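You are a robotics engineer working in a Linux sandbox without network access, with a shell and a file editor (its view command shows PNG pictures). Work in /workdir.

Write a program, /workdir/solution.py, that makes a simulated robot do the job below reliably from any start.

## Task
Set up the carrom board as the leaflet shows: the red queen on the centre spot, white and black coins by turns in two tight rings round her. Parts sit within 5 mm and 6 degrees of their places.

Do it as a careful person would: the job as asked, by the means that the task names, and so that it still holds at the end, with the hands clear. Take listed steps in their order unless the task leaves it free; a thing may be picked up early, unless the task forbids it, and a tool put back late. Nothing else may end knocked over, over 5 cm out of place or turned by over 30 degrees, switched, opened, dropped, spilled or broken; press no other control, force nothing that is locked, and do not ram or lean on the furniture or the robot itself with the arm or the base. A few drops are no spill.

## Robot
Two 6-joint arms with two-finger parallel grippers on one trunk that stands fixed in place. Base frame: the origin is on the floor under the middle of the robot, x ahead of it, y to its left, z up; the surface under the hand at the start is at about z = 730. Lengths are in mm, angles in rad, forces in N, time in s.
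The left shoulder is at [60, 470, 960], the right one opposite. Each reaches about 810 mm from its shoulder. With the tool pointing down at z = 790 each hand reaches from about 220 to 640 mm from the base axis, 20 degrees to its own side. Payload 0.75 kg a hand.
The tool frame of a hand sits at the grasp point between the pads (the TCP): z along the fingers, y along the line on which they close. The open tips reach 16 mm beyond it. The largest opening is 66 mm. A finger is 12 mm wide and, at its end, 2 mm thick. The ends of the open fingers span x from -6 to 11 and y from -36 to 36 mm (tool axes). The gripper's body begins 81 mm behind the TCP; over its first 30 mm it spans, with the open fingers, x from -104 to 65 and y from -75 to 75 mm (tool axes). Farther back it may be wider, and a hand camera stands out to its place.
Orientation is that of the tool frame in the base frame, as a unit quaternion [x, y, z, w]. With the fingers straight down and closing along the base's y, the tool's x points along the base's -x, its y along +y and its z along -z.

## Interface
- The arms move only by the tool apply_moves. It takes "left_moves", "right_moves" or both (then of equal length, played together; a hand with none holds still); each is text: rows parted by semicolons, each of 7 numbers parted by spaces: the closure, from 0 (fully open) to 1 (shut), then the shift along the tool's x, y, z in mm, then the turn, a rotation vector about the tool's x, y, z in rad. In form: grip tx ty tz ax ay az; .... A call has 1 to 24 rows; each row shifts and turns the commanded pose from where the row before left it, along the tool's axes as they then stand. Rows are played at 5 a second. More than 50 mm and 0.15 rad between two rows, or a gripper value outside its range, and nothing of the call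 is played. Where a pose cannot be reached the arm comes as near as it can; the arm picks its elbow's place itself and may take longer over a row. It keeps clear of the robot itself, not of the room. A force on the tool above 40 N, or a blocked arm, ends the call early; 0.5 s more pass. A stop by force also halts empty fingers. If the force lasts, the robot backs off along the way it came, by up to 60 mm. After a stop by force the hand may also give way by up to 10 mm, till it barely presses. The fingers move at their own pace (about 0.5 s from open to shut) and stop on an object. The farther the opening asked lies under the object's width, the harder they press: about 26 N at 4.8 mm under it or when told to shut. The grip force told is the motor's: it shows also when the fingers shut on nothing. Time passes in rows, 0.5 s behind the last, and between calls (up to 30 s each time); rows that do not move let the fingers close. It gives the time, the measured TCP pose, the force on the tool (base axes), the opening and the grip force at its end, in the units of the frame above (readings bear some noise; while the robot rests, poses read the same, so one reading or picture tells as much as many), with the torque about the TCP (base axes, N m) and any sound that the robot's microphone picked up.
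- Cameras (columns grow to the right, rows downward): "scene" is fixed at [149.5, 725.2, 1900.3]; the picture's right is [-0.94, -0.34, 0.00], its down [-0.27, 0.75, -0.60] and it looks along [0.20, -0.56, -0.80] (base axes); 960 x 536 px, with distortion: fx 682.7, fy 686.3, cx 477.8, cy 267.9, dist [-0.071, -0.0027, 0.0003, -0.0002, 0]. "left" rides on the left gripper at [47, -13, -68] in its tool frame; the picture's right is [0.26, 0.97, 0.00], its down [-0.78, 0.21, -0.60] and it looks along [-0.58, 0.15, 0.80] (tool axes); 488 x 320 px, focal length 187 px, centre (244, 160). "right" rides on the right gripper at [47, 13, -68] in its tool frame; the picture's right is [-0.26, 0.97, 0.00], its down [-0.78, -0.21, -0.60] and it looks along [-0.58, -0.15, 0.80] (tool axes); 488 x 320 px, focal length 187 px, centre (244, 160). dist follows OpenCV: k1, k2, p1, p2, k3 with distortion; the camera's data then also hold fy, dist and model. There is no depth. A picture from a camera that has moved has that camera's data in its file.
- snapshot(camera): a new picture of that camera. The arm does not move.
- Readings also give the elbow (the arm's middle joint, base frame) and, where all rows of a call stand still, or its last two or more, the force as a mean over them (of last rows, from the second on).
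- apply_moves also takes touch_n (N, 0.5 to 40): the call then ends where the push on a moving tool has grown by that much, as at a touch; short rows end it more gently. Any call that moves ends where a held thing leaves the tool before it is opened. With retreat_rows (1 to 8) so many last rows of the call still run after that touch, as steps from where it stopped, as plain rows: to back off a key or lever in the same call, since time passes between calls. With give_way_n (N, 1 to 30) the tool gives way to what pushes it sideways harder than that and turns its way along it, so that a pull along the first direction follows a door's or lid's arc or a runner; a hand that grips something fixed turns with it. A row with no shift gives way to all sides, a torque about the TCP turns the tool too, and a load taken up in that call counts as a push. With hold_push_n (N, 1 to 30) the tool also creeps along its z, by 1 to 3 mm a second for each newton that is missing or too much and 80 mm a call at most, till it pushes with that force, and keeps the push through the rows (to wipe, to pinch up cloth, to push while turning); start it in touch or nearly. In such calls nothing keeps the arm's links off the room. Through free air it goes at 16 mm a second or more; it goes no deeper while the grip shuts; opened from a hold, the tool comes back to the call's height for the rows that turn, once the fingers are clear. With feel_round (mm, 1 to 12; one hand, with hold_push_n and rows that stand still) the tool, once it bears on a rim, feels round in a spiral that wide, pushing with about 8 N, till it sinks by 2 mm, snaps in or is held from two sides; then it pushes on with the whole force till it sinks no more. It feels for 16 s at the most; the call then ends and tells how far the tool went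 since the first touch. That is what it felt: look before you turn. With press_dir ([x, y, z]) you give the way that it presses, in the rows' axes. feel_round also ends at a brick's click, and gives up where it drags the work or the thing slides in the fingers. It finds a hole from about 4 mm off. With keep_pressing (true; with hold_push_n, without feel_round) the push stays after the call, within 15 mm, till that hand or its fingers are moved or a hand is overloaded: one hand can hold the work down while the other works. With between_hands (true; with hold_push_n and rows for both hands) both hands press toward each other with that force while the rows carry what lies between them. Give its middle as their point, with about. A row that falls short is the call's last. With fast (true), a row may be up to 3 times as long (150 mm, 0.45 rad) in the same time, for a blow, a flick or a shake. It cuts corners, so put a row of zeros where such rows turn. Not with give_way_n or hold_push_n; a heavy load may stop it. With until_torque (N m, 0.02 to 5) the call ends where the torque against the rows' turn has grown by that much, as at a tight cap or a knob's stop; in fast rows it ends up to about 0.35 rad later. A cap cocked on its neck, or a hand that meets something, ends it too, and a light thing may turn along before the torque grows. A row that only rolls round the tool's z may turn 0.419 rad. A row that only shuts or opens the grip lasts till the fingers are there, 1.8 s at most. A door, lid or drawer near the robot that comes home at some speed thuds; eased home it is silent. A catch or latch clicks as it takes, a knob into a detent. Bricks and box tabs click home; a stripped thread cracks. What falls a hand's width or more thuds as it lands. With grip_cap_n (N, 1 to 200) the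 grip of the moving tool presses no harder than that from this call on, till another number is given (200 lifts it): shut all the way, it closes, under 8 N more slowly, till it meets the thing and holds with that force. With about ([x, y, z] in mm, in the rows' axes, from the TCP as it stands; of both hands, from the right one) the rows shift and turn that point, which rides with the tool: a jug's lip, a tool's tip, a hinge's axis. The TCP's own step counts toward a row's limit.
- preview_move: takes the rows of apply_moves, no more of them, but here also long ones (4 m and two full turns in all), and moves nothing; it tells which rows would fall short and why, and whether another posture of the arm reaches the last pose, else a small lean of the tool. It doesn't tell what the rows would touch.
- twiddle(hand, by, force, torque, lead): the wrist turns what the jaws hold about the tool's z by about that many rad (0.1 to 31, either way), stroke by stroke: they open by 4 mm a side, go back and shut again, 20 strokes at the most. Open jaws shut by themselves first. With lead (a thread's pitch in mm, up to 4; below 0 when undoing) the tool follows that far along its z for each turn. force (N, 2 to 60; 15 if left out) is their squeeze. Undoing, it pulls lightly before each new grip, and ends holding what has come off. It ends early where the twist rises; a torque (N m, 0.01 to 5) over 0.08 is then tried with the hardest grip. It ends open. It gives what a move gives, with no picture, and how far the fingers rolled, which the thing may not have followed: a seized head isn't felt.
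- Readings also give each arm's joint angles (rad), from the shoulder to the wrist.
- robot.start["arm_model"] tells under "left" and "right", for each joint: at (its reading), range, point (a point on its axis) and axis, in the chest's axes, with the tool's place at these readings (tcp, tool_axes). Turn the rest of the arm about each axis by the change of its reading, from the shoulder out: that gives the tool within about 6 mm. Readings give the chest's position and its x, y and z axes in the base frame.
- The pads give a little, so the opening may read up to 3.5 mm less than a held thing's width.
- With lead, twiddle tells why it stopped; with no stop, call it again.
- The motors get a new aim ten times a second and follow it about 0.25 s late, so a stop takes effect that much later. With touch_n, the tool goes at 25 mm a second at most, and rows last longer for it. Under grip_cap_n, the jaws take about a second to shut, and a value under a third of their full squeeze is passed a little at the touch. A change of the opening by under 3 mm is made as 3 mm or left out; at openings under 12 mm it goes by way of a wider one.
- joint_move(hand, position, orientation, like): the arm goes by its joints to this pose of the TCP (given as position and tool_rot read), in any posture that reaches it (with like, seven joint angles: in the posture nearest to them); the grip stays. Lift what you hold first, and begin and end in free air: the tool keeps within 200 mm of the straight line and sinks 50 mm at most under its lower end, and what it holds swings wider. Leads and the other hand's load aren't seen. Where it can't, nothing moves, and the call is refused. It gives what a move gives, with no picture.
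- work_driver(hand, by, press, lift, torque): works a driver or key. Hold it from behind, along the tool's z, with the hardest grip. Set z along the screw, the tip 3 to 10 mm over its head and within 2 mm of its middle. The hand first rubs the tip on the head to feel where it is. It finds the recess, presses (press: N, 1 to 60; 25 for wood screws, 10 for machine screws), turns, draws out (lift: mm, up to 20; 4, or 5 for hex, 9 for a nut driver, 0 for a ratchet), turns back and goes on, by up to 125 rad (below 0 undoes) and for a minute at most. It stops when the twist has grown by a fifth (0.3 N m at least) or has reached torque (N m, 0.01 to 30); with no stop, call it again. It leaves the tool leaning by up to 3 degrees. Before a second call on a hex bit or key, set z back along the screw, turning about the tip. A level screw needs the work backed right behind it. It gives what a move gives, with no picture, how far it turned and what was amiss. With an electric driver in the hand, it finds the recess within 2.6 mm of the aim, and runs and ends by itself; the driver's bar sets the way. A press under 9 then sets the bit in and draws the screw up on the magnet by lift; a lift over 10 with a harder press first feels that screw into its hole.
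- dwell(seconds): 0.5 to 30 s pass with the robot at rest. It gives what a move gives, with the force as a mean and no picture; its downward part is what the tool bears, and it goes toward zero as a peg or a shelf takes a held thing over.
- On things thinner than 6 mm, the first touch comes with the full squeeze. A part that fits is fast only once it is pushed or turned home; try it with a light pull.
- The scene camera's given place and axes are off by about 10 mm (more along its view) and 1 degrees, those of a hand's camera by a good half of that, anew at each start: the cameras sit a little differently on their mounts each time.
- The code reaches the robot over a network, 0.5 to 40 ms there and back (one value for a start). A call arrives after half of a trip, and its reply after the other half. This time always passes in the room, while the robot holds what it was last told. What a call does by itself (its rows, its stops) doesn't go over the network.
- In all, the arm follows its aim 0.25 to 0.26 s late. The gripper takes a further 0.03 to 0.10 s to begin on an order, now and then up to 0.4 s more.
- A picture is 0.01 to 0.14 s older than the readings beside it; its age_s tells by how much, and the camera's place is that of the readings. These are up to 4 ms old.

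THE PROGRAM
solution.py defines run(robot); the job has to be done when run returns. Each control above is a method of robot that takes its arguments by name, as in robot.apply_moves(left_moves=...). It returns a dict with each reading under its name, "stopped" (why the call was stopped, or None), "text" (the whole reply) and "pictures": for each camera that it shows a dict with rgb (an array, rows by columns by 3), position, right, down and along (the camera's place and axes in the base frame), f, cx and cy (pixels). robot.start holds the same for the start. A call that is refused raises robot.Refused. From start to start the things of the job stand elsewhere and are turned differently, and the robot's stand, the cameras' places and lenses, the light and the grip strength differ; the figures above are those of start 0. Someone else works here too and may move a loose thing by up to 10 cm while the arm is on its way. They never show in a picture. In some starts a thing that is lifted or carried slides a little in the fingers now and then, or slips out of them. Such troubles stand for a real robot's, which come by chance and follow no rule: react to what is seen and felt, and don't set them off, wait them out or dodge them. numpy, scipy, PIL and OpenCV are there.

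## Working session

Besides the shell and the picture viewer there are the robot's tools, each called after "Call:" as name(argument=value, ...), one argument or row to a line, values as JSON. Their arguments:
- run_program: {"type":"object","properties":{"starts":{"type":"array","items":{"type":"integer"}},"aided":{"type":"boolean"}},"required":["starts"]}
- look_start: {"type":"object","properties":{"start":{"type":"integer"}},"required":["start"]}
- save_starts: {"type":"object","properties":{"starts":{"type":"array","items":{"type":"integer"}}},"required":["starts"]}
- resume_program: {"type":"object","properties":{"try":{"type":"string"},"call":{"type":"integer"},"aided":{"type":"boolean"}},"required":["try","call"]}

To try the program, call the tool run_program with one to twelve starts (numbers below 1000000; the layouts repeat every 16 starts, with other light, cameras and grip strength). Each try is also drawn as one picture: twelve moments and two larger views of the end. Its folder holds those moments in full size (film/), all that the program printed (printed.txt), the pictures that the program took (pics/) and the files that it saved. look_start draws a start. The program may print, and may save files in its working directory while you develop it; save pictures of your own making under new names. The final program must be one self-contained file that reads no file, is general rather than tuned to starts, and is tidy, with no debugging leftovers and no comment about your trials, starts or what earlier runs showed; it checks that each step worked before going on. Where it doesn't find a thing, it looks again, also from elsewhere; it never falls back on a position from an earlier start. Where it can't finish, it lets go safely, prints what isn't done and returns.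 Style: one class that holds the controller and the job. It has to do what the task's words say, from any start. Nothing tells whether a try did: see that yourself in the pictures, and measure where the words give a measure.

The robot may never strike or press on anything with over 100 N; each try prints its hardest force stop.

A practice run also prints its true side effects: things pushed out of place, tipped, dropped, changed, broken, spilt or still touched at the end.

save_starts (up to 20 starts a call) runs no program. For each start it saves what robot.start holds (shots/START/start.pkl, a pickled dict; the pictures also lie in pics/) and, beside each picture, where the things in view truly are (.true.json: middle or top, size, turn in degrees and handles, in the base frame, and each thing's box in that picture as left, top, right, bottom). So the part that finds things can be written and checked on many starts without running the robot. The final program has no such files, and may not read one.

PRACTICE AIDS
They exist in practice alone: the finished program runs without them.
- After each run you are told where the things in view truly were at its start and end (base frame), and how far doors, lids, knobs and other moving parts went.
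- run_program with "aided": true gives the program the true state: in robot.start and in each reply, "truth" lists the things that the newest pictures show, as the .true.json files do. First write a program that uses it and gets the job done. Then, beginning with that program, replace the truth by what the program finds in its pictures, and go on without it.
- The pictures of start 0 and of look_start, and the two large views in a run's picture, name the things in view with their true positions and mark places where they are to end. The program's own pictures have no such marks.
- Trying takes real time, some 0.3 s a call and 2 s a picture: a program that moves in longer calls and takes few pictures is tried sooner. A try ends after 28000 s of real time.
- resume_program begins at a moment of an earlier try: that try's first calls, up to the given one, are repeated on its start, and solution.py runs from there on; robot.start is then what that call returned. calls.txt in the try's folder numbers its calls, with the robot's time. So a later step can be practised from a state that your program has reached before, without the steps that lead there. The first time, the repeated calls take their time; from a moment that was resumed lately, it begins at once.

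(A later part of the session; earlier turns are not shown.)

```bash
cd /workdir/src; cat p4.py; cat dbg.py; cat mk.sh lg.sh; cat pic.py; cat ed.py
```

```text
    # ---- Taking and laying one coin

    @staticmethod
    def grip_offset(tilt):
        """How far ahead of the heel a coin's middle is gripped: as far as the pads still hold."""
        return min(GRIP[0], 4.6 / np.tan(tilt + 0.09)) + GRIP[1]

    def note_coins(self, view, middle, span):
        """Bring the list of coins up to date with what a picture shows."""
        found = self.find_coins(view, middle, span)

        def stale(coin):
            outline = project(view, view.camera, self.coin_outline(coin.kind, coin.at, view.camera[:3, 3])[0])
            in_view = sample(view.clear, outline).mean() > 0.85 and distance(coin.at, middle) < span - 5
            return in_view or any(distance(coin.at, other.at) < 22 for other in found)

        self.coins = [coin for coin in self.coins if not stale(coin)] + found
        return found

    def clearance(self, stance, opening, others):
        """The least gap between the hand and the frame, the robot's stand or these coins."""
        fingers = [(x, side * (opening / 2 + y), z) for side in (-1, 1)
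                   for back, front, y, z in ((-6, 5, 2, 16), (-8, 7, 6, 8), (-10, 10, 13, -8)) for x in (back, 0, front)]
        body = [(-112, y, z) for y in (-25, 25) for z in (-120, -85)]
        points = transform(self.tool_at(stance), fingers + body)
        in_base = transform(np.linalg.inv(self.base()), points)
        middle = (FRAME_INNER + FRAME_OUTER) / 2
        gaps = [np.maximum(np.abs(np.abs(points[:, :2]).max(1) - middle) - (FRAME_OUTER - middle),
                           points[:, 2] - FRAME_TOP),
                np.maximum(in_base[:, 0] - STAND_FRONT, in_base[:, 2] - STAND_TOP)]
        gaps += [np.maximum(distance(points, coin.at) - RADIUS, points[:, 2] - coin.at[2] - THICKNESS)
                 for coin in others]
        return np.min(gaps)

    def plan_grip(self, hand, coin, tilt):
        """The best stance in which to grip a coin, leaning at least so much, or None."""
        others = [other for other in self.coins if other is not coin and distance(other.at, coin.at) < 70]
        best, best_cost = None, np.inf
        for swing in np.arange(0.25, 1.75, 0.08):
            bearing = self.azimuth(hand, coin.at) + SIDE[hand] * swing
            least = self.least_tilt(hand, coin.at, bearing)
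            if least is None:
                continue
            lean = max(tilt, least)
            stance = np.r_[coin.at - self.grip_offset(lean) * heading(bearing), bearing, lean]
            room = self.clearance(stance, PICK_OPENING, others)
            cost = -min(room, 6) + 2 * abs(bearing - self.easy_bearing(hand, coin.at)) + 5 * lean
            if cost < best_cost:
                best, best_cost = stance, cost
        return best

    def pick(self, hand, coin, stance):
        """Grip a coin by its edge and lift it."""
        forward = heading(stance[3])
        behind = coin.at - stance[:3]
        if self.opening[hand] != PICK_OPENING:
            self.set_opening(hand, PICK_OPENING)
        self.approach(hand, stance, 10, 30)
        view = self.look(hand)
        near = [other for other in self.note_coins(view, coin.at, 90)
                if other.kind == coin.kind and distance(other.at, coin.at) < 20]
        if not near:
            self.coins = [other for other in self.coins if other is not coin]
            raise Interrupted(f"a {coin.kind} coin is no longer where it was seen")
        coin = near[0]
        self.nudge(hand, coin.at - behind - 6 * forward + (0, 0, 11))
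        self.refit(self.look(hand), coin)
        self.nudge(hand, coin.at - behind - 2.5 * forward + (0, 0, 1))
        for _ in range(6):
            self.refit(self.look(hand), coin)
            miss = coin.at - behind - self.heel(hand)
            if abs(miss @ forward) < 0.8 and np.hypot(*miss[:2]) < 1.5 and miss[2] > -1.0:
                break
            self.nudge(hand, coin.at - behind - 0.25 * (miss @ forward) * forward - (0, 0, 1), 0.012, learn=False)
        self.set_opening(hand, GRIP_OPENING)
        if not self.holding(hand):
            raise Interrupted(f"the fingers missed a {coin.kind} coin")
        self.coins = [other for other in self.coins if other is not coin]
        self.held[hand] = SimpleNamespace(
            kind=coin.kind, tilt=self.stance(hand)[4],
            on_tool=transform(np.linalg.inv(self.tool(hand)), self.heel(hand) + behind))
        self.held_coin(self.look(hand))
        self.withdraw(hand, 10, 30)

    def refit(self, view, coin):
        level = self.floor_level(coin.at)
        seen = self.fit_coin(view, coin.kind, at_height(coin.at, level), 0.3 if level == 0 else 3.0)
        if seen is None:
            raise Interrupted(f"a {coin.kind} coin was lost from sight")
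        coin.at = seen.at

    def holding(self, hand):
        return self.width(hand) > GRIP_OPENING + 1.5

    def held_coin(self, view):
        """Where the coin in the fingers is, its seat there being measured anew."""
        held, tool = self.held[view.hand], self.tool(view.hand)
        if not self.holding(view.hand):
            raise Interrupted(f"a {held.kind} coin slipped from the fingers")
        seen = self.fit_coin(view, held.kind, transform(tool, held.on_tool))
        if seen:
            held.on_tool = transform(np.linalg.inv(tool), seen.at) * (1, 0, 1)
        return transform(tool, held.on_tool)

    def lay(self, hand, target, bearing, tolerance):
        """Slide the held coin to target just above the board, set it down and let go."""
        held, forward = self.held[hand], heading(bearing)
        offset = self.orientation(bearing, held.tilt) @ (held.on_tool - HEEL)
        lane = max(0.0, target @ forward + np.sqrt(max(0.0, 105 ** 2 - np.cross(target, forward)[2] ** 2)) - 24)
        self.approach(hand, np.r_[at_height(target - offset, 0), bearing, held.tilt], 16, 24,
                      lane + 1 if hand == "right" else 0)

        def miss():
            return at_height(target - self.held_coin(self.look(hand)), 0)

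        for short, height in ((9, 7), (3.5, 1.0)):
            error = miss()
            self.nudge(hand, at_height(self.heel(hand) + error - short * forward, height), 0.025 if height > 5 else 0.012)
        for _ in range(6):
            error = miss()
            if np.linalg.norm(error) < tolerance:
                break
            self.nudge(hand, at_height(self.heel(hand) + error - 0.35 * (error @ forward) * forward, 0.3), 0.004)
        if self.heel(hand)[2] > 1.5:
            self.nudge(hand, at_height(self.heel(hand), 0), learn=False)
            error = miss()
        at = target - error
        self.set_opening(hand, (GRIP_OPENING + RELEASE_OPENING) / 2)
        self.set_opening(hand, RELEASE_OPENING)
        self.look(hand)
        self.held[hand] = None
        self.queen_laid |= held.kind == 'red' and hand == 'right'
        self.coins.append(SimpleNamespace(kind=held.kind, at=at, support=1.0))
        self.withdraw(hand, 14, 36)
        self.note_coins(self.look(hand), target, 80)

    # ---- The job

    def park(self, hand):
        if distance(self.heel(hand), PARKING[hand]) > 30:
            self.travel(hand, self.easy_stance(hand, PARKING[hand]))

    def in_base(self, point):
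        return transform(self.base(), point)

    def search_board(self):
        """Look for the board from several places within the right hand's reach."""
        for point in ((470, -190, 910), (430, -120, 880), (500, -300, 900), (400, -20, 900), (380, -250, 950)):
            self.travel("right", self.easy_stance("right", self.in_base(point), 0.56))
            if self.find_board(self.picture("right"), 3):
                return
        raise Unfinished("the board was not found")

    def calibrate(self, hand):
        """Learn the camera's mount from the fingertips and the joints' offsets from the board."""
        edges = []
        for point in CALIBRATION[hand][:2]:
            self.travel(hand, self.easy_stance(hand, np.array(point)))
            for opening in (FULL_OPEN, 46, 28):
                self.set_opening(hand, opening)
                view = self.picture(hand)
                edges += self.fingertip_edges(view, -1) + self.fingertip_edges(view, 1)
        if not self.fit_mount(view, edges):
            raise Unfinished(f"the {hand} fingertips were not made out")
        self.set_opening(hand, PICK_OPENING)
        found = False
        for point in CALIBRATION[hand][2:]:
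            self.travel(hand, self.easy_stance(hand, np.array(point), 0.45))
            found = found and self.look(hand).on_board or self.find_board(self.picture(hand), 2)
        if not found:
            raise Unfinished(f"the {hand} hand's camera did not find the board")

    def survey(self, hand, points):
        for point in points:
            self.travel(hand, self.easy_stance(hand, np.array(point), 0.5))
            self.note_coins(self.look(hand), at_height(self.heel(hand), 0), 200)

    def coin_at(self, place, within):
        near = [coin for coin in self.coins if coin.kind == place.kind and distance(coin.at, place.at) < within]
        return near[0] if near else None

    def spares(self, kind):
        laid = [self.coin_at(place, 10) for place in self.places]
        return [coin for coin in self.coins if coin.kind == kind and not any(coin is other for other in laid)]

    def fill(self, place):
        tilt = self.least_tilt("right", place.at, LAY_BEARING) or MOST_TILT
        spares = sorted(self.spares(place.kind), key=lambda coin: (distance(coin.at, RELAY) > 30, coin.support < 0.6, -coin.at[0]))
        for coin in spares:
            stance = self.plan_grip("right", coin, tilt) if coin.at[1] < FRAME_INNER else None
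            if stance is not None:
                self.park("left")
                self.pick("right", coin, stance)
                self.lay("right", place.at, LAY_BEARING, 0.9)
                return
            drop = self.easy_stance("left", RELAY)
            stance = self.plan_grip("left", coin, drop[4])
            if stance is not None:
                self.park("right")
                self.pick("left", coin, stance)
                self.lay("left", RELAY, drop[3], 4.0)
                return
        self.survey("left", SURVEY["left"])
        self.survey("right", SURVEY["right"])

    def set_up(self):
        for hand in HANDS:
            self.jump(hand, self.easy_stance(hand, self.in_base((420, -SIDE[hand] * 400, 930))))
        self.search_board()
        for hand in reversed(HANDS):
            self.calibrate(hand)
            self.survey(hand, SURVEY[hand])
        for _ in range(45):
            missing = [place for place in self.places if not self.coin_at(place, 10)]
            if not missing:
                break
            try:
                self.fill(missing[0])
            except Interrupted as reason:
                print(reason)
                for hand in HANDS:
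                    if self.command[hand] is None:
                        self.recover(hand)
                    if self.held[hand] or self.opening[hand] != PICK_OPENING:
                        self.held[hand] = None
                        self.set_opening(hand, PICK_OPENING)
        for hand in HANDS:
            self.park(hand)


def run(robot):
    Carrom(robot).set_up()


import pickle, time, traceback, sys
np.set_printoptions(precision=1,suppress=True,linewidth=220,sign=' ')
GRIP=[9.5,0]
class Counted:
    def __init__(s,r): s.r=r;s.n=0;s.start=r.start;s.Refused=r.Refused
    def __getattr__(s,k):
        f=getattr(s.r,k)
        def g(**kw):
            s.n+=1;return f(**kw)
        return g
class Dbg(Carrom):
    def __init__(s,r):
        s.f=open('log.txt','w');s.V=[];s.phase='';s.t0=time.time();super().__init__(r)
    def L(s,*a):
        print(s.robot.n,*a,file=s.f,flush=True)
    def picture(s,h):
        v=super().picture(h);s.V.append(dict(n=s.robot.n,hand=h,phase=s.phase,f=v.focal,fits=[],width=s.width(h),q=s.joints(h),held=s.held[h] and s.held[h].kind));s.rec(v);return v
    def rec(s,v):
        s.V[-1].update(camera=v.camera,on=v.on_board,tool=s.tool(v.hand),mount=s.mount(v.hand),state=s.state.copy(),coins=[(c.kind,c.at) for c in s.coins])
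    def look(s,h):
        a=s.heel(h);v=super().look(h);s.rec(v);st=s.stance(h)
        s.L('   look',int(v.on_board),'heel',st[:3],np.degrees(st[3:]),'corr',st[:3]-a);return v
    def find_board(s,v,least):
        ok=super().find_board(v,least);s.rec(v);s.L('find_board',ok,s.state[BASE][2:]*[57.3,1,1,1]);return ok
    def fit_mount(s,v,E):
        ok=super().fit_mount(v,E);s.L('mount',ok,s.mount(v.hand)[:3,3],np.array([(project(v,s.mount(v.hand),p)-u)@n for p,u,n in E]));return ok
    def fit_coin(s,v,kind,guess,*a,**k):
        c=super().fit_coin(v,kind,guess,*a,**k);s.V[-1]['fits'].append((kind,guess,c and c.at,c and c.support));return c
    def refit(s,v,coin):
        super().refit(v,coin);d=coin.at-s.heel(v.hand);b=s.stance(v.hand)[3]
        s.L('     coin',coin.at,'rel',np.array([d@heading(b),d@heading(b+np.pi/2),d[2]]),'sup %.2f'%s.V[-1]['fits'][-1][3])
    def held_coin(s,v):
        at=super().held_coin(v);d=at-s.heel(v.hand);b=s.stance(v.hand)[3]
        s.L('     held',at,'rel',np.array([d@heading(b),d@heading(b+np.pi/2),d[2]]),'sup',s.V[-1]['fits'][-1][3] and round(s.V[-1]['fits'][-1][3],2));return at
    def note_coins(s,v,*a):
        F=super().note_coins(v,*a);s.L('     seen',' '.join('%s%.1f,%.1f,%.0f(%.1f)'%(k.kind[0],*k.at,k.support) for k in F));return F
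    def drive(s,h,path,learn=True):
        q0=s.true_joints(h);super().drive(h,path,learn);q=s.true_joints(h)
        s.L('  drive',h[0],len(path),'goal',s.heel(h,path[-1]),'err',s.heel(h)-s.heel(h,path[-1]),'dq',np.round(1e3*(path[-1]-q0)).astype(int),'eq',np.round(1e3*(q-path[-1])).astype(int),'lag',np.round(1e3*(s.aim[h]-s.joints(h))).astype(int))
    def set_opening(s,h,w):
        super().set_opening(h,w);s.L('  opening',h[0],w,s.width(h),s.reading[h+'_grip_force'])
    def play(s,h,rows):
        try: super().play(h,rows)
        except Interrupted as e:
            s.L('STOP',e,s.joints(h));raise
    def pick(s,h,coin,st):
        s.phase='pick';s.L('PICK',h,coin.kind,coin.at,np.degrees(st[3:]),'t',s.reading['clock'],round(time.time()-s.t0));super().pick(h,coin,st)
    def fill(s,p):
        s.k=getattr(s,'k',0)+1;GRIP[1]=[0,1,2][s.k%3]
        if s.robot.n>LIMIT: raise SystemExit
        super().fill(p)
    def lay(s,h,t,*a,**k):
        s.phase='lay';s.L('LAY',h,t);super().lay(h,t,*a,**k);s.phase=''
def run(robot):
    c=Dbg(Counted(robot))
    try: c.set_up()
    except SystemExit: pass
    except BaseException: traceback.print_exc(file=sys.stdout)
    pickle.dump(c.V,open('views.pkl','wb'))
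    e=[(p.kind[0],c.coin_at(p,10)) for p in c.places]
    print('calls',c.robot.n,'real',round(time.time()-c.t0),'err',' '.join('%s%.1f'%(k,distance(x.at,p.at)) if x else '--' for (k,x),p in zip(e,c.places)))
#!/bin/bash
# mk.sh [limit|final]
cd /workdir/src
if [ "$1" = final ]; then cat p1.py p2.py p3.py p4.py > ../solution.py
else (cat p1.py p2.py p3.py p4.py dbg.py; echo "LIMIT=${1:-99999}") > ../solution.py; fi
python3 -m py_compile ../solution.py && echo built
#!/bin/bash
# lg.sh run from to
awk -v a=$2 -v b=$3 '$1>=a && $1<=b' /workdir/runs/$1/log.txt | sed -E 's/ +/ /g; s/\[ /[/g; s/ \]/]/g' | cut -c1-${4:-200}
import sys,pickle,os,glob
sys.path.insert(0,'/workdir/dev')
exec(open('/workdir/src/p1.py').read()+open('/workdir/src/p2.py').read())
from sheet import sheet
np.set_printoptions(precision=2,suppress=True,linewidth=180)
def views(run):
    V=pickle.load(open(f'/workdir/runs/{run}/views.pkl','rb'))
    F=sorted([f for f in glob.glob(f'/workdir/runs/{run}/pics/*.png') if '/000_' not in f],key=lambda f:int(os.path.basename(f).split('_')[0]))
    for v,f in zip(V,F): v['file']=f
    return {v['n']:v for v in V if 'file' in v}
def rgb(run,v): return cv2.imread(v['file'])[...,::-1].copy()
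def replay(run,v):
    c=Carrom.__new__(Carrom);c.marks,c.mark_normals,c.mark_kinds=board_marks()
    c.robot=SimpleNamespace(snapshot=lambda camera:{'pictures':{camera:dict(rgb=rgb(run,v),f=v['f'],cx=244,cy=160)}})
    c.camera=lambda h:v['camera'];c.mount=lambda h:v['mount'];c.width=lambda h:v['width'];c.tool=lambda h:v['tool']
    c.queen_laid=True;c.coins=[SimpleNamespace(kind=k,at=a) for k,a in v['coins']];c.held={v['hand']:None}
    return c,c.picture(v['hand'])
def dots(im,U,col,k,o):
    for u in U:
        cv2.circle(im,tuple(int(x) for x in np.clip((u-o+.5)*k-.5,-9,9999).round()),1 if k>2 else 0,col,-1)
if __name__=='__main__':
    run=sys.argv[1];V=views(run);ims=[];mode=sys.argv[2]
    k,o,sz,cols={'z':(3,np.array([140,20]),(200,170),3),'f':(1,np.array([0,0]),(488,320),4),'m':(2,np.array([110,0]),(260,200),3)}[mode[0]]
    for n in sys.argv[3:]:
        for n in([m for m in V if int(n.split('-')[0])<=m<=int(n.split('-')[-1])]):
            v=V[n];c,view=replay(run,v)
            im=cv2.resize(rgb(run,v)[o[1]:o[1]+sz[1],o[0]:o[0]+sz[0]],None,fx=k,fy=k,interpolation=cv2.INTER_CUBIC)
            if 'o' in mode:
                for kind,g,at,s in v['fits']:
                    if at is not None: dots(im,project(view,view.camera,c.coin_outline(kind,at,view.camera[:3,3])[0]),{'white':(0,0,255),'black':(255,255,0),'red':(0,255,255)}[kind],k,o)
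                if v['on']: dots(im,project(view,view.camera,c.marks),(0,255,0),k,o)
            cv2.putText(im,str(n),(5,im.shape[0]-8),0,0.7,(0,255,255),2);ims.append(im)
    sheet(ims,min(cols,len(ims)))
def sub(f,*pairs):
    s=open(f).read()
    for a,b in pairs:
        assert s.count(a)==1,(f,a,s.count(a))
        s=s.replace(a,b)
    open(f,'w').write(s)
def cut(f,a,b,new):
    s=open(f).read();assert s.count(a)==1,(a,s.count(a));i=s.index(a);j=s.index(b,i+1) if b else len(s)
    open(f,'w').write(s[:i]+new+s[j:])
```

```bash
cd /workdir; ls runs/009_start1; grep -nE "PICK|LAY|STOP|seen" runs/009_start1/log.txt | sed -E 's/ +/ /g' | cut -c1-220 | head -70
```

```text
calls.txt
film
film.png
log.txt
pics
printed.txt
solution.py
views.pkl
23:29 seen b-109.4,-403.1,-11(1.0) b-159.9,-399.5,-11(1.0) b-214.7,-397.0,-11(1.0) b-55.5,-346.7,-9(1.0) b-106.0,-343.6,-11(1.0) b-158.1,-338.3,-10(1.0) b-206.4,-338.8,-10(0.9) w-143.5,-472.1,-8(0.5) b-60.2,-404.3,-9(0.5
26:31 seen b-9.4,-410.6,-10(1.0) b-212.8,-397.2,-10(1.0) b-54.1,-347.0,-10(1.0) b-205.1,-339.0,-10(1.0) b-156.6,-339.1,-7(1.0) b-104.6,-344.1,-9(0.7) b-59.4,-404.7,-9(0.6) b-157.9,-399.3,-8(0.4) w-169.1,-155.2,-0(0.3)
47:56 seen w-57.1,350.7,-8(1.0) w-104.1,354.7,-7(1.0) w-156.1,363.0,-7(1.0) w-98.2,411.5,-6(1.0) w-145.9,419.6,-7(1.0) w-197.2,426.3,-7(1.0) w-206.1,366.0,-7(0.7)
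50:58 seen w-205.4,365.8,-9(1.0) w-195.4,426.0,-6(1.0) w-154.4,362.5,-8(0.9) w-2.4,339.5,-8(0.8) w-144.3,419.3,-8(0.6) w-54.9,349.8,-9(0.4)
52:59 PICK left white [ -2.4 339.5 -7.8] [-54.2 18.9] t 60.7 30
55:61 seen w-48.1,409.4,-10(1.0) w-4.1,341.1,-7(1.0) w-58.0,350.5,-9(0.4)
72:72 LAY left [-105. 125. 0.]
90:85 seen w-106.5,126.4,-0(0.9)
92:86 PICK right white [-106.5 126.4 -0. ] [ 72.2 20.1] t 87.7 46
95:88 seen w-106.6,126.3,-0(0.8)
112:99 LAY right [ 31.2 54. 0. ]
130:113 seen w31.2,54.2,-0(0.9)
131:113 PICK right black [ -9.4 -410.6 -9.8] [ 32.1 18.9] t 117.5 61
135:117 seen b-11.9,-409.4,-11(1.0) b-57.3,-345.1,-12(0.7) b-61.7,-402.7,-11(0.6)
149:126 LAY right [ 0. 54. 0.]
176:146 seen b-1.6,54.7,-0(0.9) w31.2,54.3,-0(0.8)
177:146 PICK right black [ -57.3 -345.1 -12.2] [ 35.9 18.9] t 152.4 81
181:149 seen b-56.0,-346.0,-10(1.0) b-109.2,-402.2,-12(0.7) b-106.7,-342.3,-12(0.7)
208:167 LAY right [ 46.8 27. 0. ]
232:185 seen b-1.6,54.7,-0(0.9) w31.2,56.2,-0(0.8) b44.4,28.3,-0(0.8)
233:185 PICK right black [-106.7 -342.3 -12.4] [ 36.8 18.9] t 189.9 104
237:189 seen b-58.3,-403.0,-11(1.0) b-104.3,-342.3,-9(1.0) b-158.6,-398.1,-12(1.0)
264:207 LAY right [ 15.6 27. 0. ]
288:225 seen b45.7,28.5,-0(0.9) b15.0,26.4,0(0.9) b-1.6,54.7,-0(0.8) w31.4,56.2,-0(0.6)
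290:226 PICK left white [-48.1 409.4 -10.4] [-48.9 18.9] t 233.2 127
294:229 seen w-54.8,348.1,-11(1.0) w-103.1,352.2,-11(1.0) w-44.8,407.7,-7(1.0) r3.5,401.0,-7(0.6) w-96.4,412.0,-8(0.3)
308:238 LAY left [-105. 125. 0.]
323:249 seen w-105.5,127.9,-0(0.9)
325:250 PICK right white [-105.5 127.9 -0. ] [ 72.3 18.9] t 258.8 141
329:253 seen w-105.3,127.9,-0(0.9)
346:264 LAY right [-31.2 54. 0. ]
367:279 seen b-1.2,54.8,0(0.9) b14.9,26.6,-0(0.9) w-31.7,54.5,-0(0.8) w-14.2,28.3,-0(0.4)
369:280 PICK left white [-54.8 348.1 -11. ] [-42.4 18.9] t 292.1 164
373:283 seen r3.9,400.8,-10(1.0) w-55.1,348.6,-9(0.8) w-97.8,411.7,-10(0.7) w-103.0,353.4,-9(0.6)
387:292 LAY left [-105. 125. 0.]
402:303 seen w-106.6,127.2,-0(0.9)
404:304 PICK right white [-106.6 127.2 -0.1] [ 72.3 18.9] t 318.5 182
408:307 seen w-106.5,127.2,-0(0.9)
422:316 LAY right [ 62.4 0. 0. ]
443:332 seen w60.7,-0.1,-0(0.9) b14.5,26.6,-0(0.9) w30.6,56.4,-0(0.6) b46.0,28.0,-0(0.6)
445:333 PICK left white [-97.8 411.7 -10.3] [-46.6 18.9] t 353.3 204
449:336 seen w-100.8,352.0,-11(0.9) w-154.6,360.5,-11(0.9) w-95.5,411.5,-6(0.9) w-143.9,419.1,-9(0.6)
466:347 LAY left [-105. 125. 0.]
481:358 seen w-106.3,128.1,0(0.9)
483:359 PICK right white [-106.3 128.1 0. ] [ 72.3 18.9] t 380.1 221
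487:362 seen w-106.2,128.0,-0(1.0)
507:375 LAY right [ 31.2 0. 0. ]
538:398 seen w32.8,-1.1,-0(0.9) b14.7,26.4,-0(0.9) w63.2,0.5,-0(0.7) b45.8,28.8,-0(0.7) b-1.3,54.6,-0(0.6) w31.3,56.4,-0(0.6)
540:399 PICK left white [-100.8 352. -10.9] [-72.4 18.9] t 418.9 247
544:402 seen w-144.1,420.2,-10(1.0) w-100.6,354.5,-7(0.9)
561:413 LAY left [-105. 125. 0.]
579:426 seen w-105.6,128.0,0(0.9)
```

View /workdir/start0/pics/000_scene.png

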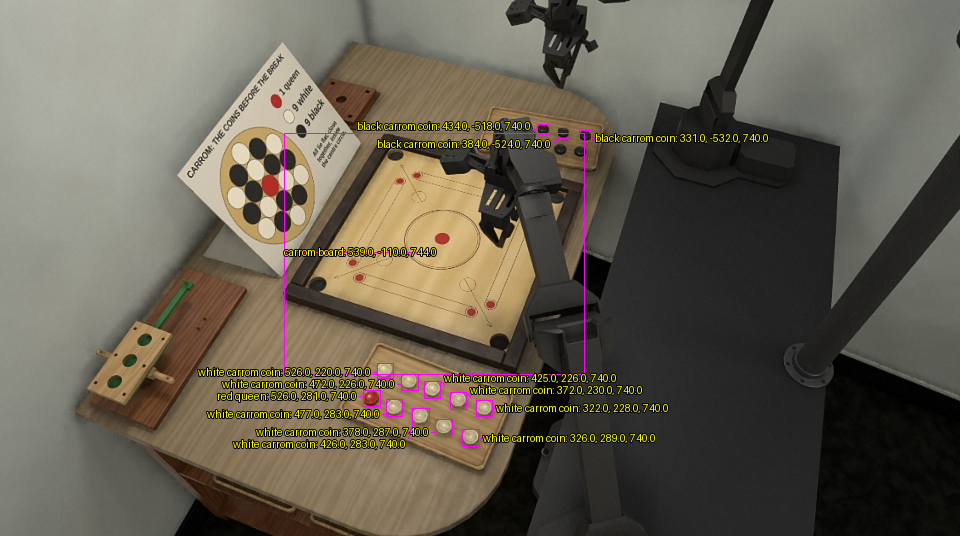

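```bash
cd /workdir; src/lg.sh 009_start1 86 185 170
```

```text
86 drive l 9 goal [-110. 350. 90.] err [1.1 -1. 0.1] dq [-373 -451 603 154 -109 -507] eq [3 1 -1 -2 -6 1] lag [-5 -39 0 5 8 -3]
86 PICK right white [-106.5 126.4 -0.] [72.2 20.1] t 87.7 46
87 drive r 17 goal [-113. 105.9 30.] err [-0.8 -0.7 -2.] dq [720 590 -843 -198 162 639] eq [-1 2 2 3 0 -7] lag [2 -6 -15 -3 4 9]
88 look 1 heel [-112.3 105.7 27.5] [72.9 18.] corr [1.5 0.4 -0.5]
88 seen w-106.6,126.3,-0(0.8)
89 drive r 2 goal [-111.9 109.7 11.] err [0.1 0.4 -0.1] dq [6 32 0 0 -47 0] eq [1 1 -2 -4 -1 7] lag [1 -6 -7 1 -1 -1]
90 look 1 heel [-112.1 110.3 10.5] [72.6 18.6] corr [-0.2 0.2 -0.3]
90 coin [-106.4 126.6 -0.] rel [17.2 -0.5 -10.6] sup 0.78
91 drive r 2 goal [-110.7 113.3 1.] err [0.8 -0.4 0.4] dq [3 19 0 0 -35 0] eq [-3 0 0 7 0 -7] lag [4 -5 -7 -6 -3 6]
92 look 1 heel [-109.9 113. 0.8] [72.5 19.5] corr [-0. 0.1 -0.5]
92 coin [-106.2 126.7 -0.] rel [14.2 0.6 -0.9] sup 0.83
93 drive r 2 goal [-110. 115.1 -1.] err [-0. -1.4 -0.8] dq [3 4 0 0 -13 0] eq [0 2 -3 -7 7 6] lag [3 -8 -4 1 -9 1]
94 look 1 heel [-110. 114.1 -1.6] [72.5 19.5] corr [-0. 0.4 0.3]
94 coin [-106.4 126.5 -0.1] rel [12.9 0.3 1.5] sup 0.82
95 drive r 1 goal [-110. 115.2 -1.3] err [-0.4 1.6 0.6] dq [1 0 0 0 -4 0] eq [2 0 -2 0 -2 0] lag [1 -14 -2 1 -5 1]
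96 look 1 heel [-110.3 116.3 -1.2] [72.6 19.8] corr [0.2 -0.6 -0.4]
96 coin [-106.5 126.5 -0.] rel [10.9 -0.5 1.1] sup 0.78
97 opening r 24.8 28.9 16.7
98 look 1 heel [-109.7 117.2 -1.] [72.4 20.1] corr [0.2 -0.5 -0.5]
98 held [-106.2 128.1 -1.] rel [11.5 0. 0.1] sup 0.42
99 drive r 8 goal [-112.7 107.7 29.] err [-0.1 -0.7 -2.2] dq [-11 -59 0 0 104 0] eq [0 0 9 -1 -11 1] lag [-3 -49 -11 1 15 -2]
99 LAY right [31.2 54. 0.]
101 drive r 30 goal [17.5 30.3 24.] err [-0.8 -1. -1.5] dq [-239 203 -402 -17 227 20] eq [-1 -3 12 3 -6 -4] lag [3 -2 -25 -5 11 7]
102 look 1 heel [17.4 29.3 23.2] [60.2 16.7] corr [0.7 0.1 0.7]
102 held [23. 39. 22.6] rel [11.3 0. -0.5] sup 0.72
103 drive r 3 goal [21.1 36.5 7.] err [1.2 0.3 -2.2] dq [7 31 0 0 -65 0] eq [0 4 0 -2 -10 2] lag [3 -7 -18 0 8 1]
104 look 1 heel [22.5 37.2 5.7] [59.9 18.6] corr [0.2 0.5 0.8]
104 held [28.1 46.8 5.6] rel [11.1 0. -0.] sup 0.65
105 drive r 3 goal [23.9 41.4 1.] err [-0.1 0. 0.6] dq [5 10 0 0 -28 0] eq [0 1 -5 -1 6 0] lag [3 -7 -13 0 -5 1]
106 look 1 heel [24.2 41.3 1.9] [59.9 19.5] corr [0.4 -0.1 0.3]
106 held [29.7 50.9 2.1] rel [11.1 -0. 0.2] sup 0.65
107 drive r 4 goal [25. 43.4 0.3] err [0.9 0.8 0.2] dq [2 4 0 0 -14 0] eq [0 3 -7 0 0 0] lag [3 -10 -6 0 -3 1]
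108 look 1 heel [26.1 44.3 0.5] [59.9 20.2] corr [0.2 0.1 0.]
108 held [31.6 53.9 1.] rel [11. -0. 0.5] sup 0.7
109 opening r 28.0 29.4 5.6
110 opening r 31.2 31.5 0.0
111 look 1 heel [26.2 45.4 -0.6] [59.9 20.4] corr [0.2 0.5 0.5]
112 drive r 8 goal [19.2 33.3 35.4] err [-0.1 -1.1 -0.6] dq [-12 -67 0 0 127 0] eq [0 0 1 -3 3 -2] lag [-3 -51 -8 3 4 1]
113 look 1 heel [18.6 32.9 34.1] [60.5 17.2] corr [-0.5 0.6 -0.7]
113 seen w31.2,54.2,-0(0.9)
113 PICK right black [-9.4 -410.6 -9.8] [32.1 18.9] t 117.5 61
114 opening r 44.0 44.5 0.1
116 drive r 24 goal [-25.9 -420.9 20.2] err [0.2 0.8 -0.9] dq [-851 -565 1204 329 -610 -701] eq [3 2 1 -3 -5 5] lag [-2 -6 -2 7 3 -7]
117 look 0 heel [-25.7 -420.1 19.3] [31.2 20.3] corr [0. 0. 0.]
117 seen b-11.9,-409.4,-11(1.0) b-57.3,-345.1,-12(0.7) b-61.7,-402.7,-11(0.6)
118 drive r 3 goal [-25. -417.6 -0.] err [1.5 -0.3 0.7] dq [6 59 -29 0 0 0] eq [-1 0 -3 4 0 -2] lag [0 -5 -12 -1 7 -2]
119 look 0 heel [-23.6 -417.9 0.7] [31.5 19.3] corr [0. 0. 0.]
119 coin [-11.1 -409.4 -10.5] rel [15. 0.8 -11.2] sup 1.00
120 drive r 2 goal [-21.3 -415.8 -9.5] err [0.1 -0.3 0.4] dq [6 34 -22 0 0 0] eq [-2 -1 1 5 0 -5] lag [2 -4 -14 -6 7 3]
121 look 0 heel [-21.2 -416.1 -9.1] [31.7 18.9] corr [0. 0. 0.]
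121 coin [-11.5 -409. -11.5] rel [12. 0.9 -2.4] sup 0.97
122 drive r 1 goal [-20.1 -414.4 -12.5] err [0.6 -1.2 1.6] dq [4 12 -8 0 0 0] eq [-3 -3 -2 0 4 0] lag [5 -2 -12 -6 3 3]
123 look 0 heel [-19.5 -415.6 -10.9] [31.9 18.8] corr [0. 0. 0.]
123 coin [-11.8 -409.8 -11.3] rel [9.6 0.9 -0.4] sup 0.88
124 opening r 24.8 28.9 16.0
125 look 0 heel [-19.4 -414.8 -11.4] [32.3 18.5] corr [0. 0. 0.]
125 held [-11.1 -409.6 -11.4] rel [9.7 0. -0.] sup 0.72
126 drive r 8 goal [-27.8 -420.2 18.6] err [0.6 0.8 -2.3] dq [-15 -103 68 0 0 0] eq [-1 7 -1 16 -3 -16] lag [-3 -46 1 -8 3 10]
126 LAY right [0. 54. 0.]
128 drive r 28 goal [-12.9 31.8 24.] err [0.3 -1.6 -2.8] dq [887 474 -1000 -353 519 745] eq [-2 6 -4 -2 3 0] lag [3 -11 -10 -1 2 4]
129 look 1 heel [-12.6 30.7 21.1] [60.1 14.7] corr [-0. 0.5 -0.1]
129 held [-7.3 39.8 20.5] rel [10.5 0. -0.6] sup 0.53
130 drive r 3 goal [-9.7 37.1 7.] err [0.2 -0. -1.3] dq [7 27 0 0 -56 0] eq [-2 4 -3 6 0 0] lag [5 -11 -1 -3 -2 1]
131 look 1 heel [-9.6 37. 6.] [59.9 16.2] corr [-0. -0.1 0.3]
131 held [-4.5 45.8 5.8] rel [10.2 0. -0.2] sup 0.68
132 drive r 4 goal [-6.9 42.2 1.] err [-0.5 -0.2 0.] dq [5 11 0 0 -37 0] eq [0 -1 1 0 2 -1] lag [4 -8 -2 -3 -4 2]
133 look 1 heel [-7.7 41.7 0.2] [60. 17.3] corr [-0.3 -0.3 -0.8]
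133 held [-2.6 50.5 0.2] rel [10.1 -0. 0.] sup 0.67
134 drive r 4 goal [-5.8 43.9 0.3] err [-0.7 -0.6 -1.2] dq [1 1 0 0 -15 0] eq [1 5 -8 -4 12 2] lag [3 -14 6 1 -14 1]
135 look 1 heel [-6.7 43.4 -1.2] [60.1 17.4] corr [-0.2 0.1 -0.3]
135 held [-1.7 52.2 -1.1] rel [10.1 -0. 0.1] sup 0.72
136 drive r 3 goal [-5.5 44.5 -0.7] err [0.2 0. -0.5] dq [0 0 0 0 -8 0] eq [0 0 3 1 -5 -1] lag [1 -20 3 -1 -5 2]
137 look 1 heel [-5.4 44.4 -1.6] [60. 17.9] corr [-0.2 -0.1 -0.4]
137 held [-0.4 53.2 -1.4] rel [10.1 -0. 0.2] sup 0.72
138 drive r 1 goal [-5.2 45. -1.5] err [-0.1 -0.5 0.2] dq [1 0 0 0 -3 0] eq [-1 0 0 0 3 0] lag [4 -20 3 -1 -7 2]
139 look 1 heel [-5.4 44.4 -1.6] [60. 17.9] corr [-0.1 -0. -0.3]
139 held [-0.4 53.2 -1.4] rel [10.1 -0. 0.3] sup 0.73
140 drive r 1 goal [-5.2 45. -1.5] err [-0.1 -0.5 0.1] dq [1 0 0 0 -3 0] eq [-1 0 0 0 3 0] lag [4 -20 3 -1 -9 2]
141 look 1 heel [-5.4 44.5 -1.6] [60.1 18.] corr [-0.1 0. -0.3]
141 held [-0.4 53.2 -1.3] rel [10.1 -0. 0.3] sup 0.75
142 opening r 28.0 29.4 4.2
143 opening r 31.2 31.3 0.1
144 look 1 heel [-6.2 46.4 -1.7] [60.1 18.2] corr [0. -0.1 0.3]
145 drive r 8 goal [-13.2 34.3 34.3] err [-2. 0. -4.6] dq [-12 -68 0 0 129 0] eq [2 9 -3 1 4 -2] lag [-6 -59 1 3 1 -1]
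146 look 1 heel [-15. 33.9 29.] [60.5 14.7] corr [0.2 -0.4 -0.7]
146 seen b-1.6,54.7,-0(0.9) w31.2,54.3,-0(0.8)
146 PICK right black [-57.3 -345.1 -12.2] [35.9 18.9] t 152.4 81
147 opening r 44.0 44.3 0.1
148 drive r 23 goal [-73.9 -357.1 17.8] err [1.9 0.7 1.3] dq [-750 -584 1241 475 -672 -811] eq [1 -1 -4 3 1 -2] lag [0 -5 3 1 -2 -1]
149 look 0 heel [-72.1 -356.4 19.1] [35. 21.1] corr [0. 0. 0.]
149 seen b-56.0,-346.0,-10(1.0) b-109.2,-402.2,-12(0.7) b-106.7,-342.3,-12(0.7)
150 drive r 3 goal [-69.4 -355.7 1.4] err [1.2 -0.3 1.3] dq [2 63 -35 0 0 0] eq [0 -2 -1 -1 -1 4] lag [1 -4 -12 -1 2 -1]
151 look 0 heel [-68.2 -356. 2.6] [35. 19.9] corr [0. 0. 0.]
151 coin [-56.1 -345.7 -10.] rel [15.8 1.5 -12.6] sup 0.98
152 drive r 2 goal [-66.6 -353.4 -9.] err [1.9 -0.7 1.2] dq [7 41 -23 0 0 0] eq [-2 -1 -4 1 1 -4] lag [3 -5 -9 -2 1 3]
153 look 0 heel [-64.8 -354. -7.8] [35.5 19.3] corr [0. 0. 0.]
153 coin [-56. -345.6 -11.] rel [12. 1.8 -3.3] sup 0.95
154 drive r 2 goal [-64.8 -352. -12.] err [1.5 -0.3 0.7] dq [5 14 -7 0 0 0] eq [-1 0 -3 2 0 0] lag [3 -5 -7 -4 1 3]
155 look 0 heel [-63.3 -352.4 -11.4] [35.6 19.2] corr [0. 0. 0.]
155 coin [-56. -346. -10.8] rel [9.7 0.9 0.6] sup 0.92
156 drive r 1 goal [-64.3 -352. -11.8] err [0.5 0.8 0.2] dq [1 0 2 0 0 0] eq [1 0 0 7 -1 -2] lag [2 -11 4 -11 2 5]
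157 look 0 heel [-63.8 -351.2 -11.6] [35.5 19.3] corr [0. 0. 0.]
157 coin [-56.4 -345.1 -11.2] rel [9.5 0.6 0.4] sup 0.92
158 drive r 1 goal [-64.7 -351.1 -12.2] err [1.7 -0.7 0.7] dq [0 1 2 0 0 0] eq [-2 -1 -1 11 -4 -14] lag [2 -5 4 -22 6 19]
159 look 0 heel [-63.1 -351.9 -11.5] [35.5 19.5] corr [0. 0. 0.]
159 coin [-55.7 -346. -11.] rel [9.4 0.5 0.5] sup 0.95
160 drive r 1 goal [-64. -352. -12.] err [0.8 0. 0.5] dq [0 0 2 0 0 0] eq [0 0 -2 -2 0 7] lag [-1 -5 6 -20 6 12]
161 look 0 heel [-63.2 -351.9 -11.5] [35.2 19.5] corr [0. 0. 0.]
161 coin [-55.8 -345.9 -11.5] rel [9.5 0.7 0.1] sup 0.98
162 drive r 1 goal [-64.1 -351.9 -12.5] err [0.8 -0.2 0.9] dq [0 2 1 0 0 0] eq [0 -2 -1 -2 0 2] lag [1 -3 6 -18 6 10]
163 look 0 heel [-63.3 -352.1 -11.6] [35.2 19.4] corr [0. 0. 0.]
163 coin [-55.7 -346. -11.3] rel [9.6 0.6 0.3] sup 0.90
164 drive r 1 goal [-64.1 -352. -12.2] err [1. 0.2 0.8] dq [0 1 1 0 0 0] eq [0 -1 -1 4 0 -3] lag [1 -2 7 -22 6 13]
165 opening r 24.8 28.9 17.8
166 look 0 heel [-64.8 -351.2 -11.5] [35.6 19.2] corr [0. 0. 0.]
166 held [-56.5 -345.3 -11.5] rel [10.2 0. -0.] sup 0.65
167 drive r 8 goal [-73. -357.1 18.5] err [-0.4 0.5 0.1] dq [-16 -113 71 0 0 0] eq [2 0 -1 -8 3 0] lag [-5 -38 1 -1 -1 5]
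167 LAY right [46.8 27. 0.]
169 drive r 26 goal [33.7 4.3 24.] err [1. -1. -2.3] dq [657 693 -1431 -451 748 730] eq [-1 10 -12 -5 6 3] lag [2 -15 -1 2 -2 0]
170 look 1 heel [34.7 3.3 21.8] [60. 15.7] corr [0.1 -0. 0.1]
170 held [40. 12.5 21.3] rel [10.6 0. -0.5] sup 0.52
171 drive r 3 goal [37. 10.1 7.] err [-3.7 -2.1 -5.4] dq [8 27 0 0 -54 0] eq [-1 10 -4 4 16 0] lag [3 -19 9 1 -18 -3]
172 look 1 heel [33.5 7.4 1.5] [60. 15.9] corr [0.2 -0.5 -0.]
172 held [39. 16.8 1.] rel [10.9 0. -0.5] sup 0.68
173 drive r 5 goal [39.6 14.6 1.] err [-0.6 -0.2 -2.3] dq [5 4 0 0 -48 0] eq [0 5 -2 1 1 0] lag [3 -21 11 1 -6 -3]
174 look 1 heel [38.9 14.5 -1.2] [59.9 17.8] corr [-0.2 0.2 0.1]
174 held [44.3 23.7 -1.4] rel [10.6 0. -0.2] sup 0.67
175 drive r 4 goal [40.7 16.6 -0.6] err [-1.4 -2.1 -1.7] dq [1 0 0 0 -13 0] eq [-2 0 4 0 6 -1] lag [4 -27 7 1 -10 -2]
176 look 1 heel [39.3 15. -1.7] [60. 18.] corr [-0. 0.5 0.6]
176 held [44.7 24.3 -1.8] rel [10.8 0. -0.1] sup 0.7
177 drive r 3 goal [40.8 16.7 -1.1] err [0.4 1.4 2.8] dq [1 0 0 0 -11 0] eq [2 1 -11 -4 9 1] lag [2 -27 18 5 -16 -3]
178 look 1 heel [41.1 18. 1.8] [60.1 18.5] corr [-0. -0. 0.1]
178 held [46.3 27. 1.8] rel [10.4 0. -0.] sup 0.62
179 drive r 1 goal [41.1 18. 0.] err [-0.1 0.5 -1.2] dq [0 3 0 0 -3 0] eq [0 -2 9 4 -11 -3] lag [-1 -10 9 1 -3 0]
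180 look 1 heel [40.8 18.2 -1.8] [60.1 18.7] corr [-0.2 -0.3 -0.6]
180 held [46.1 27.5 -1.8] rel [10.6 -0. 0.] sup 0.68
181 opening r 28.0 29.4 4.3
182 opening r 31.2 31.3 0.1
183 look 1 heel [39.7 18.8 -1.8] [60.2 18.4] corr [-0.3 0.1 0.1]
184 drive r 8 goal [32.7 6.7 34.2] err [-4.2 -4. -10.6] dq [-13 -66 0 0 124 0] eq [-1 5 23 0 -7 -7] lag [-3 -58 -7 1 9 5]
185 look 1 heel [28. 3.7 24.1] [60.9 14.8] corr [-0.5 1.1 0.5]
185 seen b-1.6,54.7,-0(0.9) w31.2,56.2,-0(0.8) b44.4,28.3,-0(0.8)
185 PICK right black [-106.7 -342.3 -12.4] [36.8 18.9] t 189.9 104
```

```bash
cd /workdir; src/lg.sh 009_start1 264 400 150 | grep -vE "look 0"| awk '/LAY right/{p=1} /PICK/{p=0} p' | cut -c1-150
```

```text
264 LAY right [-31.2 54. 0.]
265 drive r 22 goal [-44.7 30.7 24.] err [-1.2 -0.4 0.6] dq [-165 -25 50 -18 -8 59] eq [1 -5 8 -2 -2 -1] lag [1 -5 -17 0 6 6]
266 look 1 heel [-45.7 30.3 25.1] [60.2 15.3] corr [0.2 0. 0.5]
266 held [-40.3 39.7 24.6] rel [10.8 0. -0.5] sup 0.65
267 drive r 3 goal [-41. 36.9 7.] err [2.5 1.5 3.9] dq [6 37 0 0 -72 0] eq [-3 -3 -6 6 -1 -5] lag [4 -5 -4 -4 -6 7]
268 look 1 heel [-38.9 38.7 10.6] [60.1 17.7] corr [-0.4 0.2 -0.2]
268 held [-33.6 47.9 10.7] rel [10.6 -0. 0.1] sup 0.62
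269 drive r 3 goal [-38.3 41.8 1.] err [1.2 -1.4 -0.4] dq [4 19 0 0 -32 0] eq [-3 1 0 0 0 -1] lag [6 -9 -4 -4 -6 9]
270 look 1 heel [-37. 40.5 1.1] [60. 18.3] corr [0. 0.1 0.5]
270 held [-31.8 49.7 1.4] rel [10.6 -0. 0.3] sup 0.68
271 drive r 4 goal [-37.2 43.7 0.3] err [-1.9 -0.7 -2.3] dq [5 3 0 0 -12 0] eq [3 3 0 -6 5 7] lag [3 -11 -4 1 -12 2]
272 look 1 heel [-38.9 42.8 -1.8] [60.1 18.3] corr [0.2 -0.2 0.2]
272 held [-33.8 51.7 -1.5] rel [10.3 -0. 0.3] sup 0.65
273 drive r 3 goal [-36.9 44.1 -1.1] err [0.8 1. 0.4] dq [0 0 0 0 -12 0] eq [1 0 -1 0 -5 0] lag [0 -17 -3 1 -5 2]
274 look 1 heel [-36.1 44.8 -0.7] [60. 19.2] corr [0.1 -0.3 0.]
274 held [-30.8 53.9 -0.1] rel [10.4 0. 0.6] sup 0.58
275 opening r 28.0 29.2 4.3
276 opening r 31.2 31.5 0.0
277 look 1 heel [-36. 45. -0.8] [60. 19.2] corr [0.4 0.2 1.1]
278 drive r 8 goal [-43. 32.9 35.2] err [0.2 -0.5 -1.4] dq [-12 -72 0 0 134 0] eq [-1 2 1 1 -3 -1] lag [-2 -54 -4 -1 7 4]
279 look 1 heel [-43.3 32.3 33.3] [60.3 16.1] corr [-0.5 -0.1 -0.4]
279 seen b-1.2,54.8,0(0.9) b14.9,26.6,-0(0.9) w-31.7,54.5,-0(0.8) w-14.2,28.3,-0(0.4)
280 drive r 13 goal [-70. -260. 90.] err [0.1 0.9 0.5] dq [-564 -573 834 240 -191 -721] eq [3 -2 1 -2 -2 0] lag [-8 -41 2 7 6 -3]
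316 LAY right [62.4 0. 0.]
318 drive r 30 goal [49.7 -22. 24.] err [-0.5 -0.2 -0.1] dq [-347 187 -357 26 215 -105] eq [0 -4 8 -1 -4 -4] lag [2 -6 -19 -1 9 10]
319 look 1 heel [49.4 -22.1 24.9] [60.4 16.2] corr [0.2 0.1 1.]
319 held [54.2 -13.8 24.5] rel [9.6 0. -0.4] sup 0.63
320 drive r 3 goal [53.2 -16.2 7.] err [1.8 1.2 1.] dq [7 33 0 0 -62 0] eq [0 5 -13 0 2 3] lag [2 -12 2 2 -9 3]
321 look 1 heel [55. -14.9 8.1] [60.1 17.7] corr [0.1 0.1 0.2]
321 held [59.7 -6.6 8.1] rel [9.5 0. -0.] sup 0.63
322 drive r 3 goal [55.9 -11.3 1.] err [-0.8 -1.9 -2.3] dq [5 13 0 0 -27 0] eq [-3 4 -1 3 6 0] lag [5 -15 3 -1 -13 3]
323 look 1 heel [55.5 -13.2 -0.3] [59.9 18.1] corr [0.4 -0. 1.]
323 held [60.1 -5.2 -0.3] rel [9.2 0. -0.] sup 0.63
324 drive r 4 goal [56.8 -9.7 0.3] err [0.5 0.7 0.6] dq [4 0 0 0 -15 0] eq [1 1 -4 -2 0 3] lag [4 -20 7 1 -11 0]
325 look 1 heel [57.5 -9.3 1.1] [59.9 18.8] corr [0.2 -0.3 0.2]
325 held [62.2 -1.2 1.3] rel [9.4 -0. 0.2] sup 0.57
326 drive r 1 goal [57.5 -8.4 0.3] err [0.4 -0.4 -0.3] dq [1 2 0 0 -4 0] eq [-1 1 0 0 -1 -6] lag [5 -13 7 1 -10 6]
327 look 1 heel [57.9 -8.6 -0.] [60.2 19.] corr [-0.1 0.2 0.]
327 held [62.5 -0.5 0.3] rel [9.3 -0. 0.3] sup 0.6
328 opening r 28.0 29.2 6.5
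329 opening r 31.2 31.1 0.1
330 look 1 heel [57.9 -8.2 -2.] [60.2 19.] corr [-0.7 0.3 0.2]
331 drive r 8 goal [51. -20.3 34.] err [-2.1 -3.5 -5.7] dq [-14 -66 0 0 123 0] eq [-2 8 2 -4 8 0] lag [-2 -62 7 4 -4 6]
332 look 1 heel [48.7 -22.9 28.4] [60.6 15.8] corr [-0.1 0.9 0.1]
332 seen w60.7,-0.1,-0(0.9) b14.5,26.6,-0(0.9) w30.6,56.4,-0(0.6) b46.0,28.0,-0(0.6)
333 drive r 16 goal [-70. -260. 90.] err [2.8 -1.8 2.3] dq [-385 -794 1258 203 -434 -557] eq [-5 -1 -7 -3 4 -2] lag [0 -42 11 6 -11 -1]
375 LAY right [31.2 0. 0.]
377 drive r 25 goal [17.1 -24.4 24.] err [-0.9 -0.3 0.7] dq [-322 56 -84 35 76 -111] eq [1 -5 6 -2 -1 0] lag [2 -4 -19 0 7 7]
378 look 1 heel [16.3 -24.6 25.4] [60.3 16.1] corr [0.1 0.1 0.7]
378 held [22.5 -13.6 24.9] rel [12.6 0. -0.5] sup 0.7
379 drive r 3 goal [20.5 -18.7 7.] err [3. 1. 2.2] dq [7 35 0 0 -66 0] eq [-2 -2 -2 5 -9 -5] lag [4 -5 -8 -2 0 8]
380 look 1 heel [23.2 -17.2 9.6] [60.1 18.1] corr [-0.3 0.6 0.5]
380 held [29.3 -6.5 9.7] rel [12.4 -0. 0.1] sup 0.65
381 drive r 3 goal [23.3 -13.7 1.] err [-1.8 -0.7 -2.3] dq [6 16 0 0 -27 0] eq [1 3 0 -1 5 0] lag [3 -9 -8 -2 -12 8]
382 look 1 heel [21.8 -14.3 -1.] [60.2 18.1] corr [0.3 0.1 0.2]
382 held [27.9 -3.7 -0.9] rel [12.2 -0. 0.1] sup 0.7
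383 drive r 4 goal [24.3 -12.1 -0.2] err [1.9 0.7 -0.1] dq [2 0 0 0 -16 0] eq [0 2 -3 -3 -8 -1] lag [3 -17 -5 1 -2 9]
384 look 1 heel [26.7 -11.5 0.7] [60.2 19.3] corr [0.5 -0.1 1.]
384 held [32.8 -0.8 1.2] rel [12.3 0. 0.5] sup 0.67
385 drive r 1 goal [25.1 -10.7 0.3] err [-0.9 -1.3 -1.6] dq [2 0 0 0 4 0] eq [-2 1 3 3 1 0] lag [5 -11 -8 -2 8 9]
386 look 1 heel [24.5 -11.8 -0.6] [60.2 18.9] corr [0.3 0.1 0.7]
386 held [30.6 -1.2 -0.1] rel [12.3 -0. 0.6] sup 0.62
387 drive r 1 goal [24.9 -11. -0.4] err [-1.5 1.4 -0.1] dq [1 0 0 0 -4 0] eq [3 1 -2 0 4 1] lag [2 -17 -6 -2 -9 8]
388 look 1 heel [23.7 -10.3 -0.5] [60.4 18.9] corr [0.3 -0.7 0.]
388 held [29.7 0.3 0.1] rel [12.2 -0. 0.6] sup 0.6
389 drive r 2 goal [25.1 -10.8 -0.3] err [2.4 -1.9 0.] dq [-2 0 0 0 -4 0] eq [-4 0 0 -4 -4 2] lag [-1 -17 -6 3 -5 6]
390 look 1 heel [27.2 -12.6 -0.3] [60. 19.2] corr [-0.3 0.1 -0.]
390 held [33.3 -2. 0.6] rel [12.3 0. 0.8] sup 0.68
391 drive r 2 goal [24.9 -10.9 -0.5] err [-1.5 1.7 0.] dq [4 0 0 0 4 0] eq [3 0 0 4 1 0] lag [3 -17 -6 -1 6 6]
392 look 1 heel [23.6 -9.7 -0.7] [60.3 19.] corr [0.1 -0.5 -0.2]
392 held [29.7 1. 0.2] rel [12.3 -0. 0.9] sup 0.62
393 drive r 1 goal [25.1 -10.6 -0.5] err [0.1 -0.9 0.1] dq [-3 0 0 0 -3 0] eq [-2 0 0 2 3 0] lag [-2 -17 -6 -2 -11 6]
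394 opening r 28.0 29.2 3.9
395 opening r 31.2 31.3 0.1
396 look 1 heel [27.2 -11.1 1.2] [59.9 19.3] corr [0. 0.2 0.1]
397 drive r 8 goal [20.2 -23.2 37.2] err [-0.3 0.4 1.5] dq [-16 -69 0 0 127 0] eq [0 -4 2 4 0 0] lag [-3 -50 -3 -1 6 2]
398 look 1 heel [19.7 -22.9 38.7] [60.2 17.] corr [-0.1 -0.1 -0.1]
398 seen w32.8,-1.1,-0(0.9) b14.7,26.4,-0(0.9) w63.2,0.5,-0(0.7) b45.8,28.8,-0(0.7) b-1.3,54.6,-0(0.6) w31.3,56.4,-0(0.6)
399 drive r 12 goal [-70. -260. 90.] err [1.2 -0. 1.7] dq [-410 -628 959 189 -275 -556] eq [0 -1 -6 -4 5 2] lag [-4 -40 10 9 1 -4]
```

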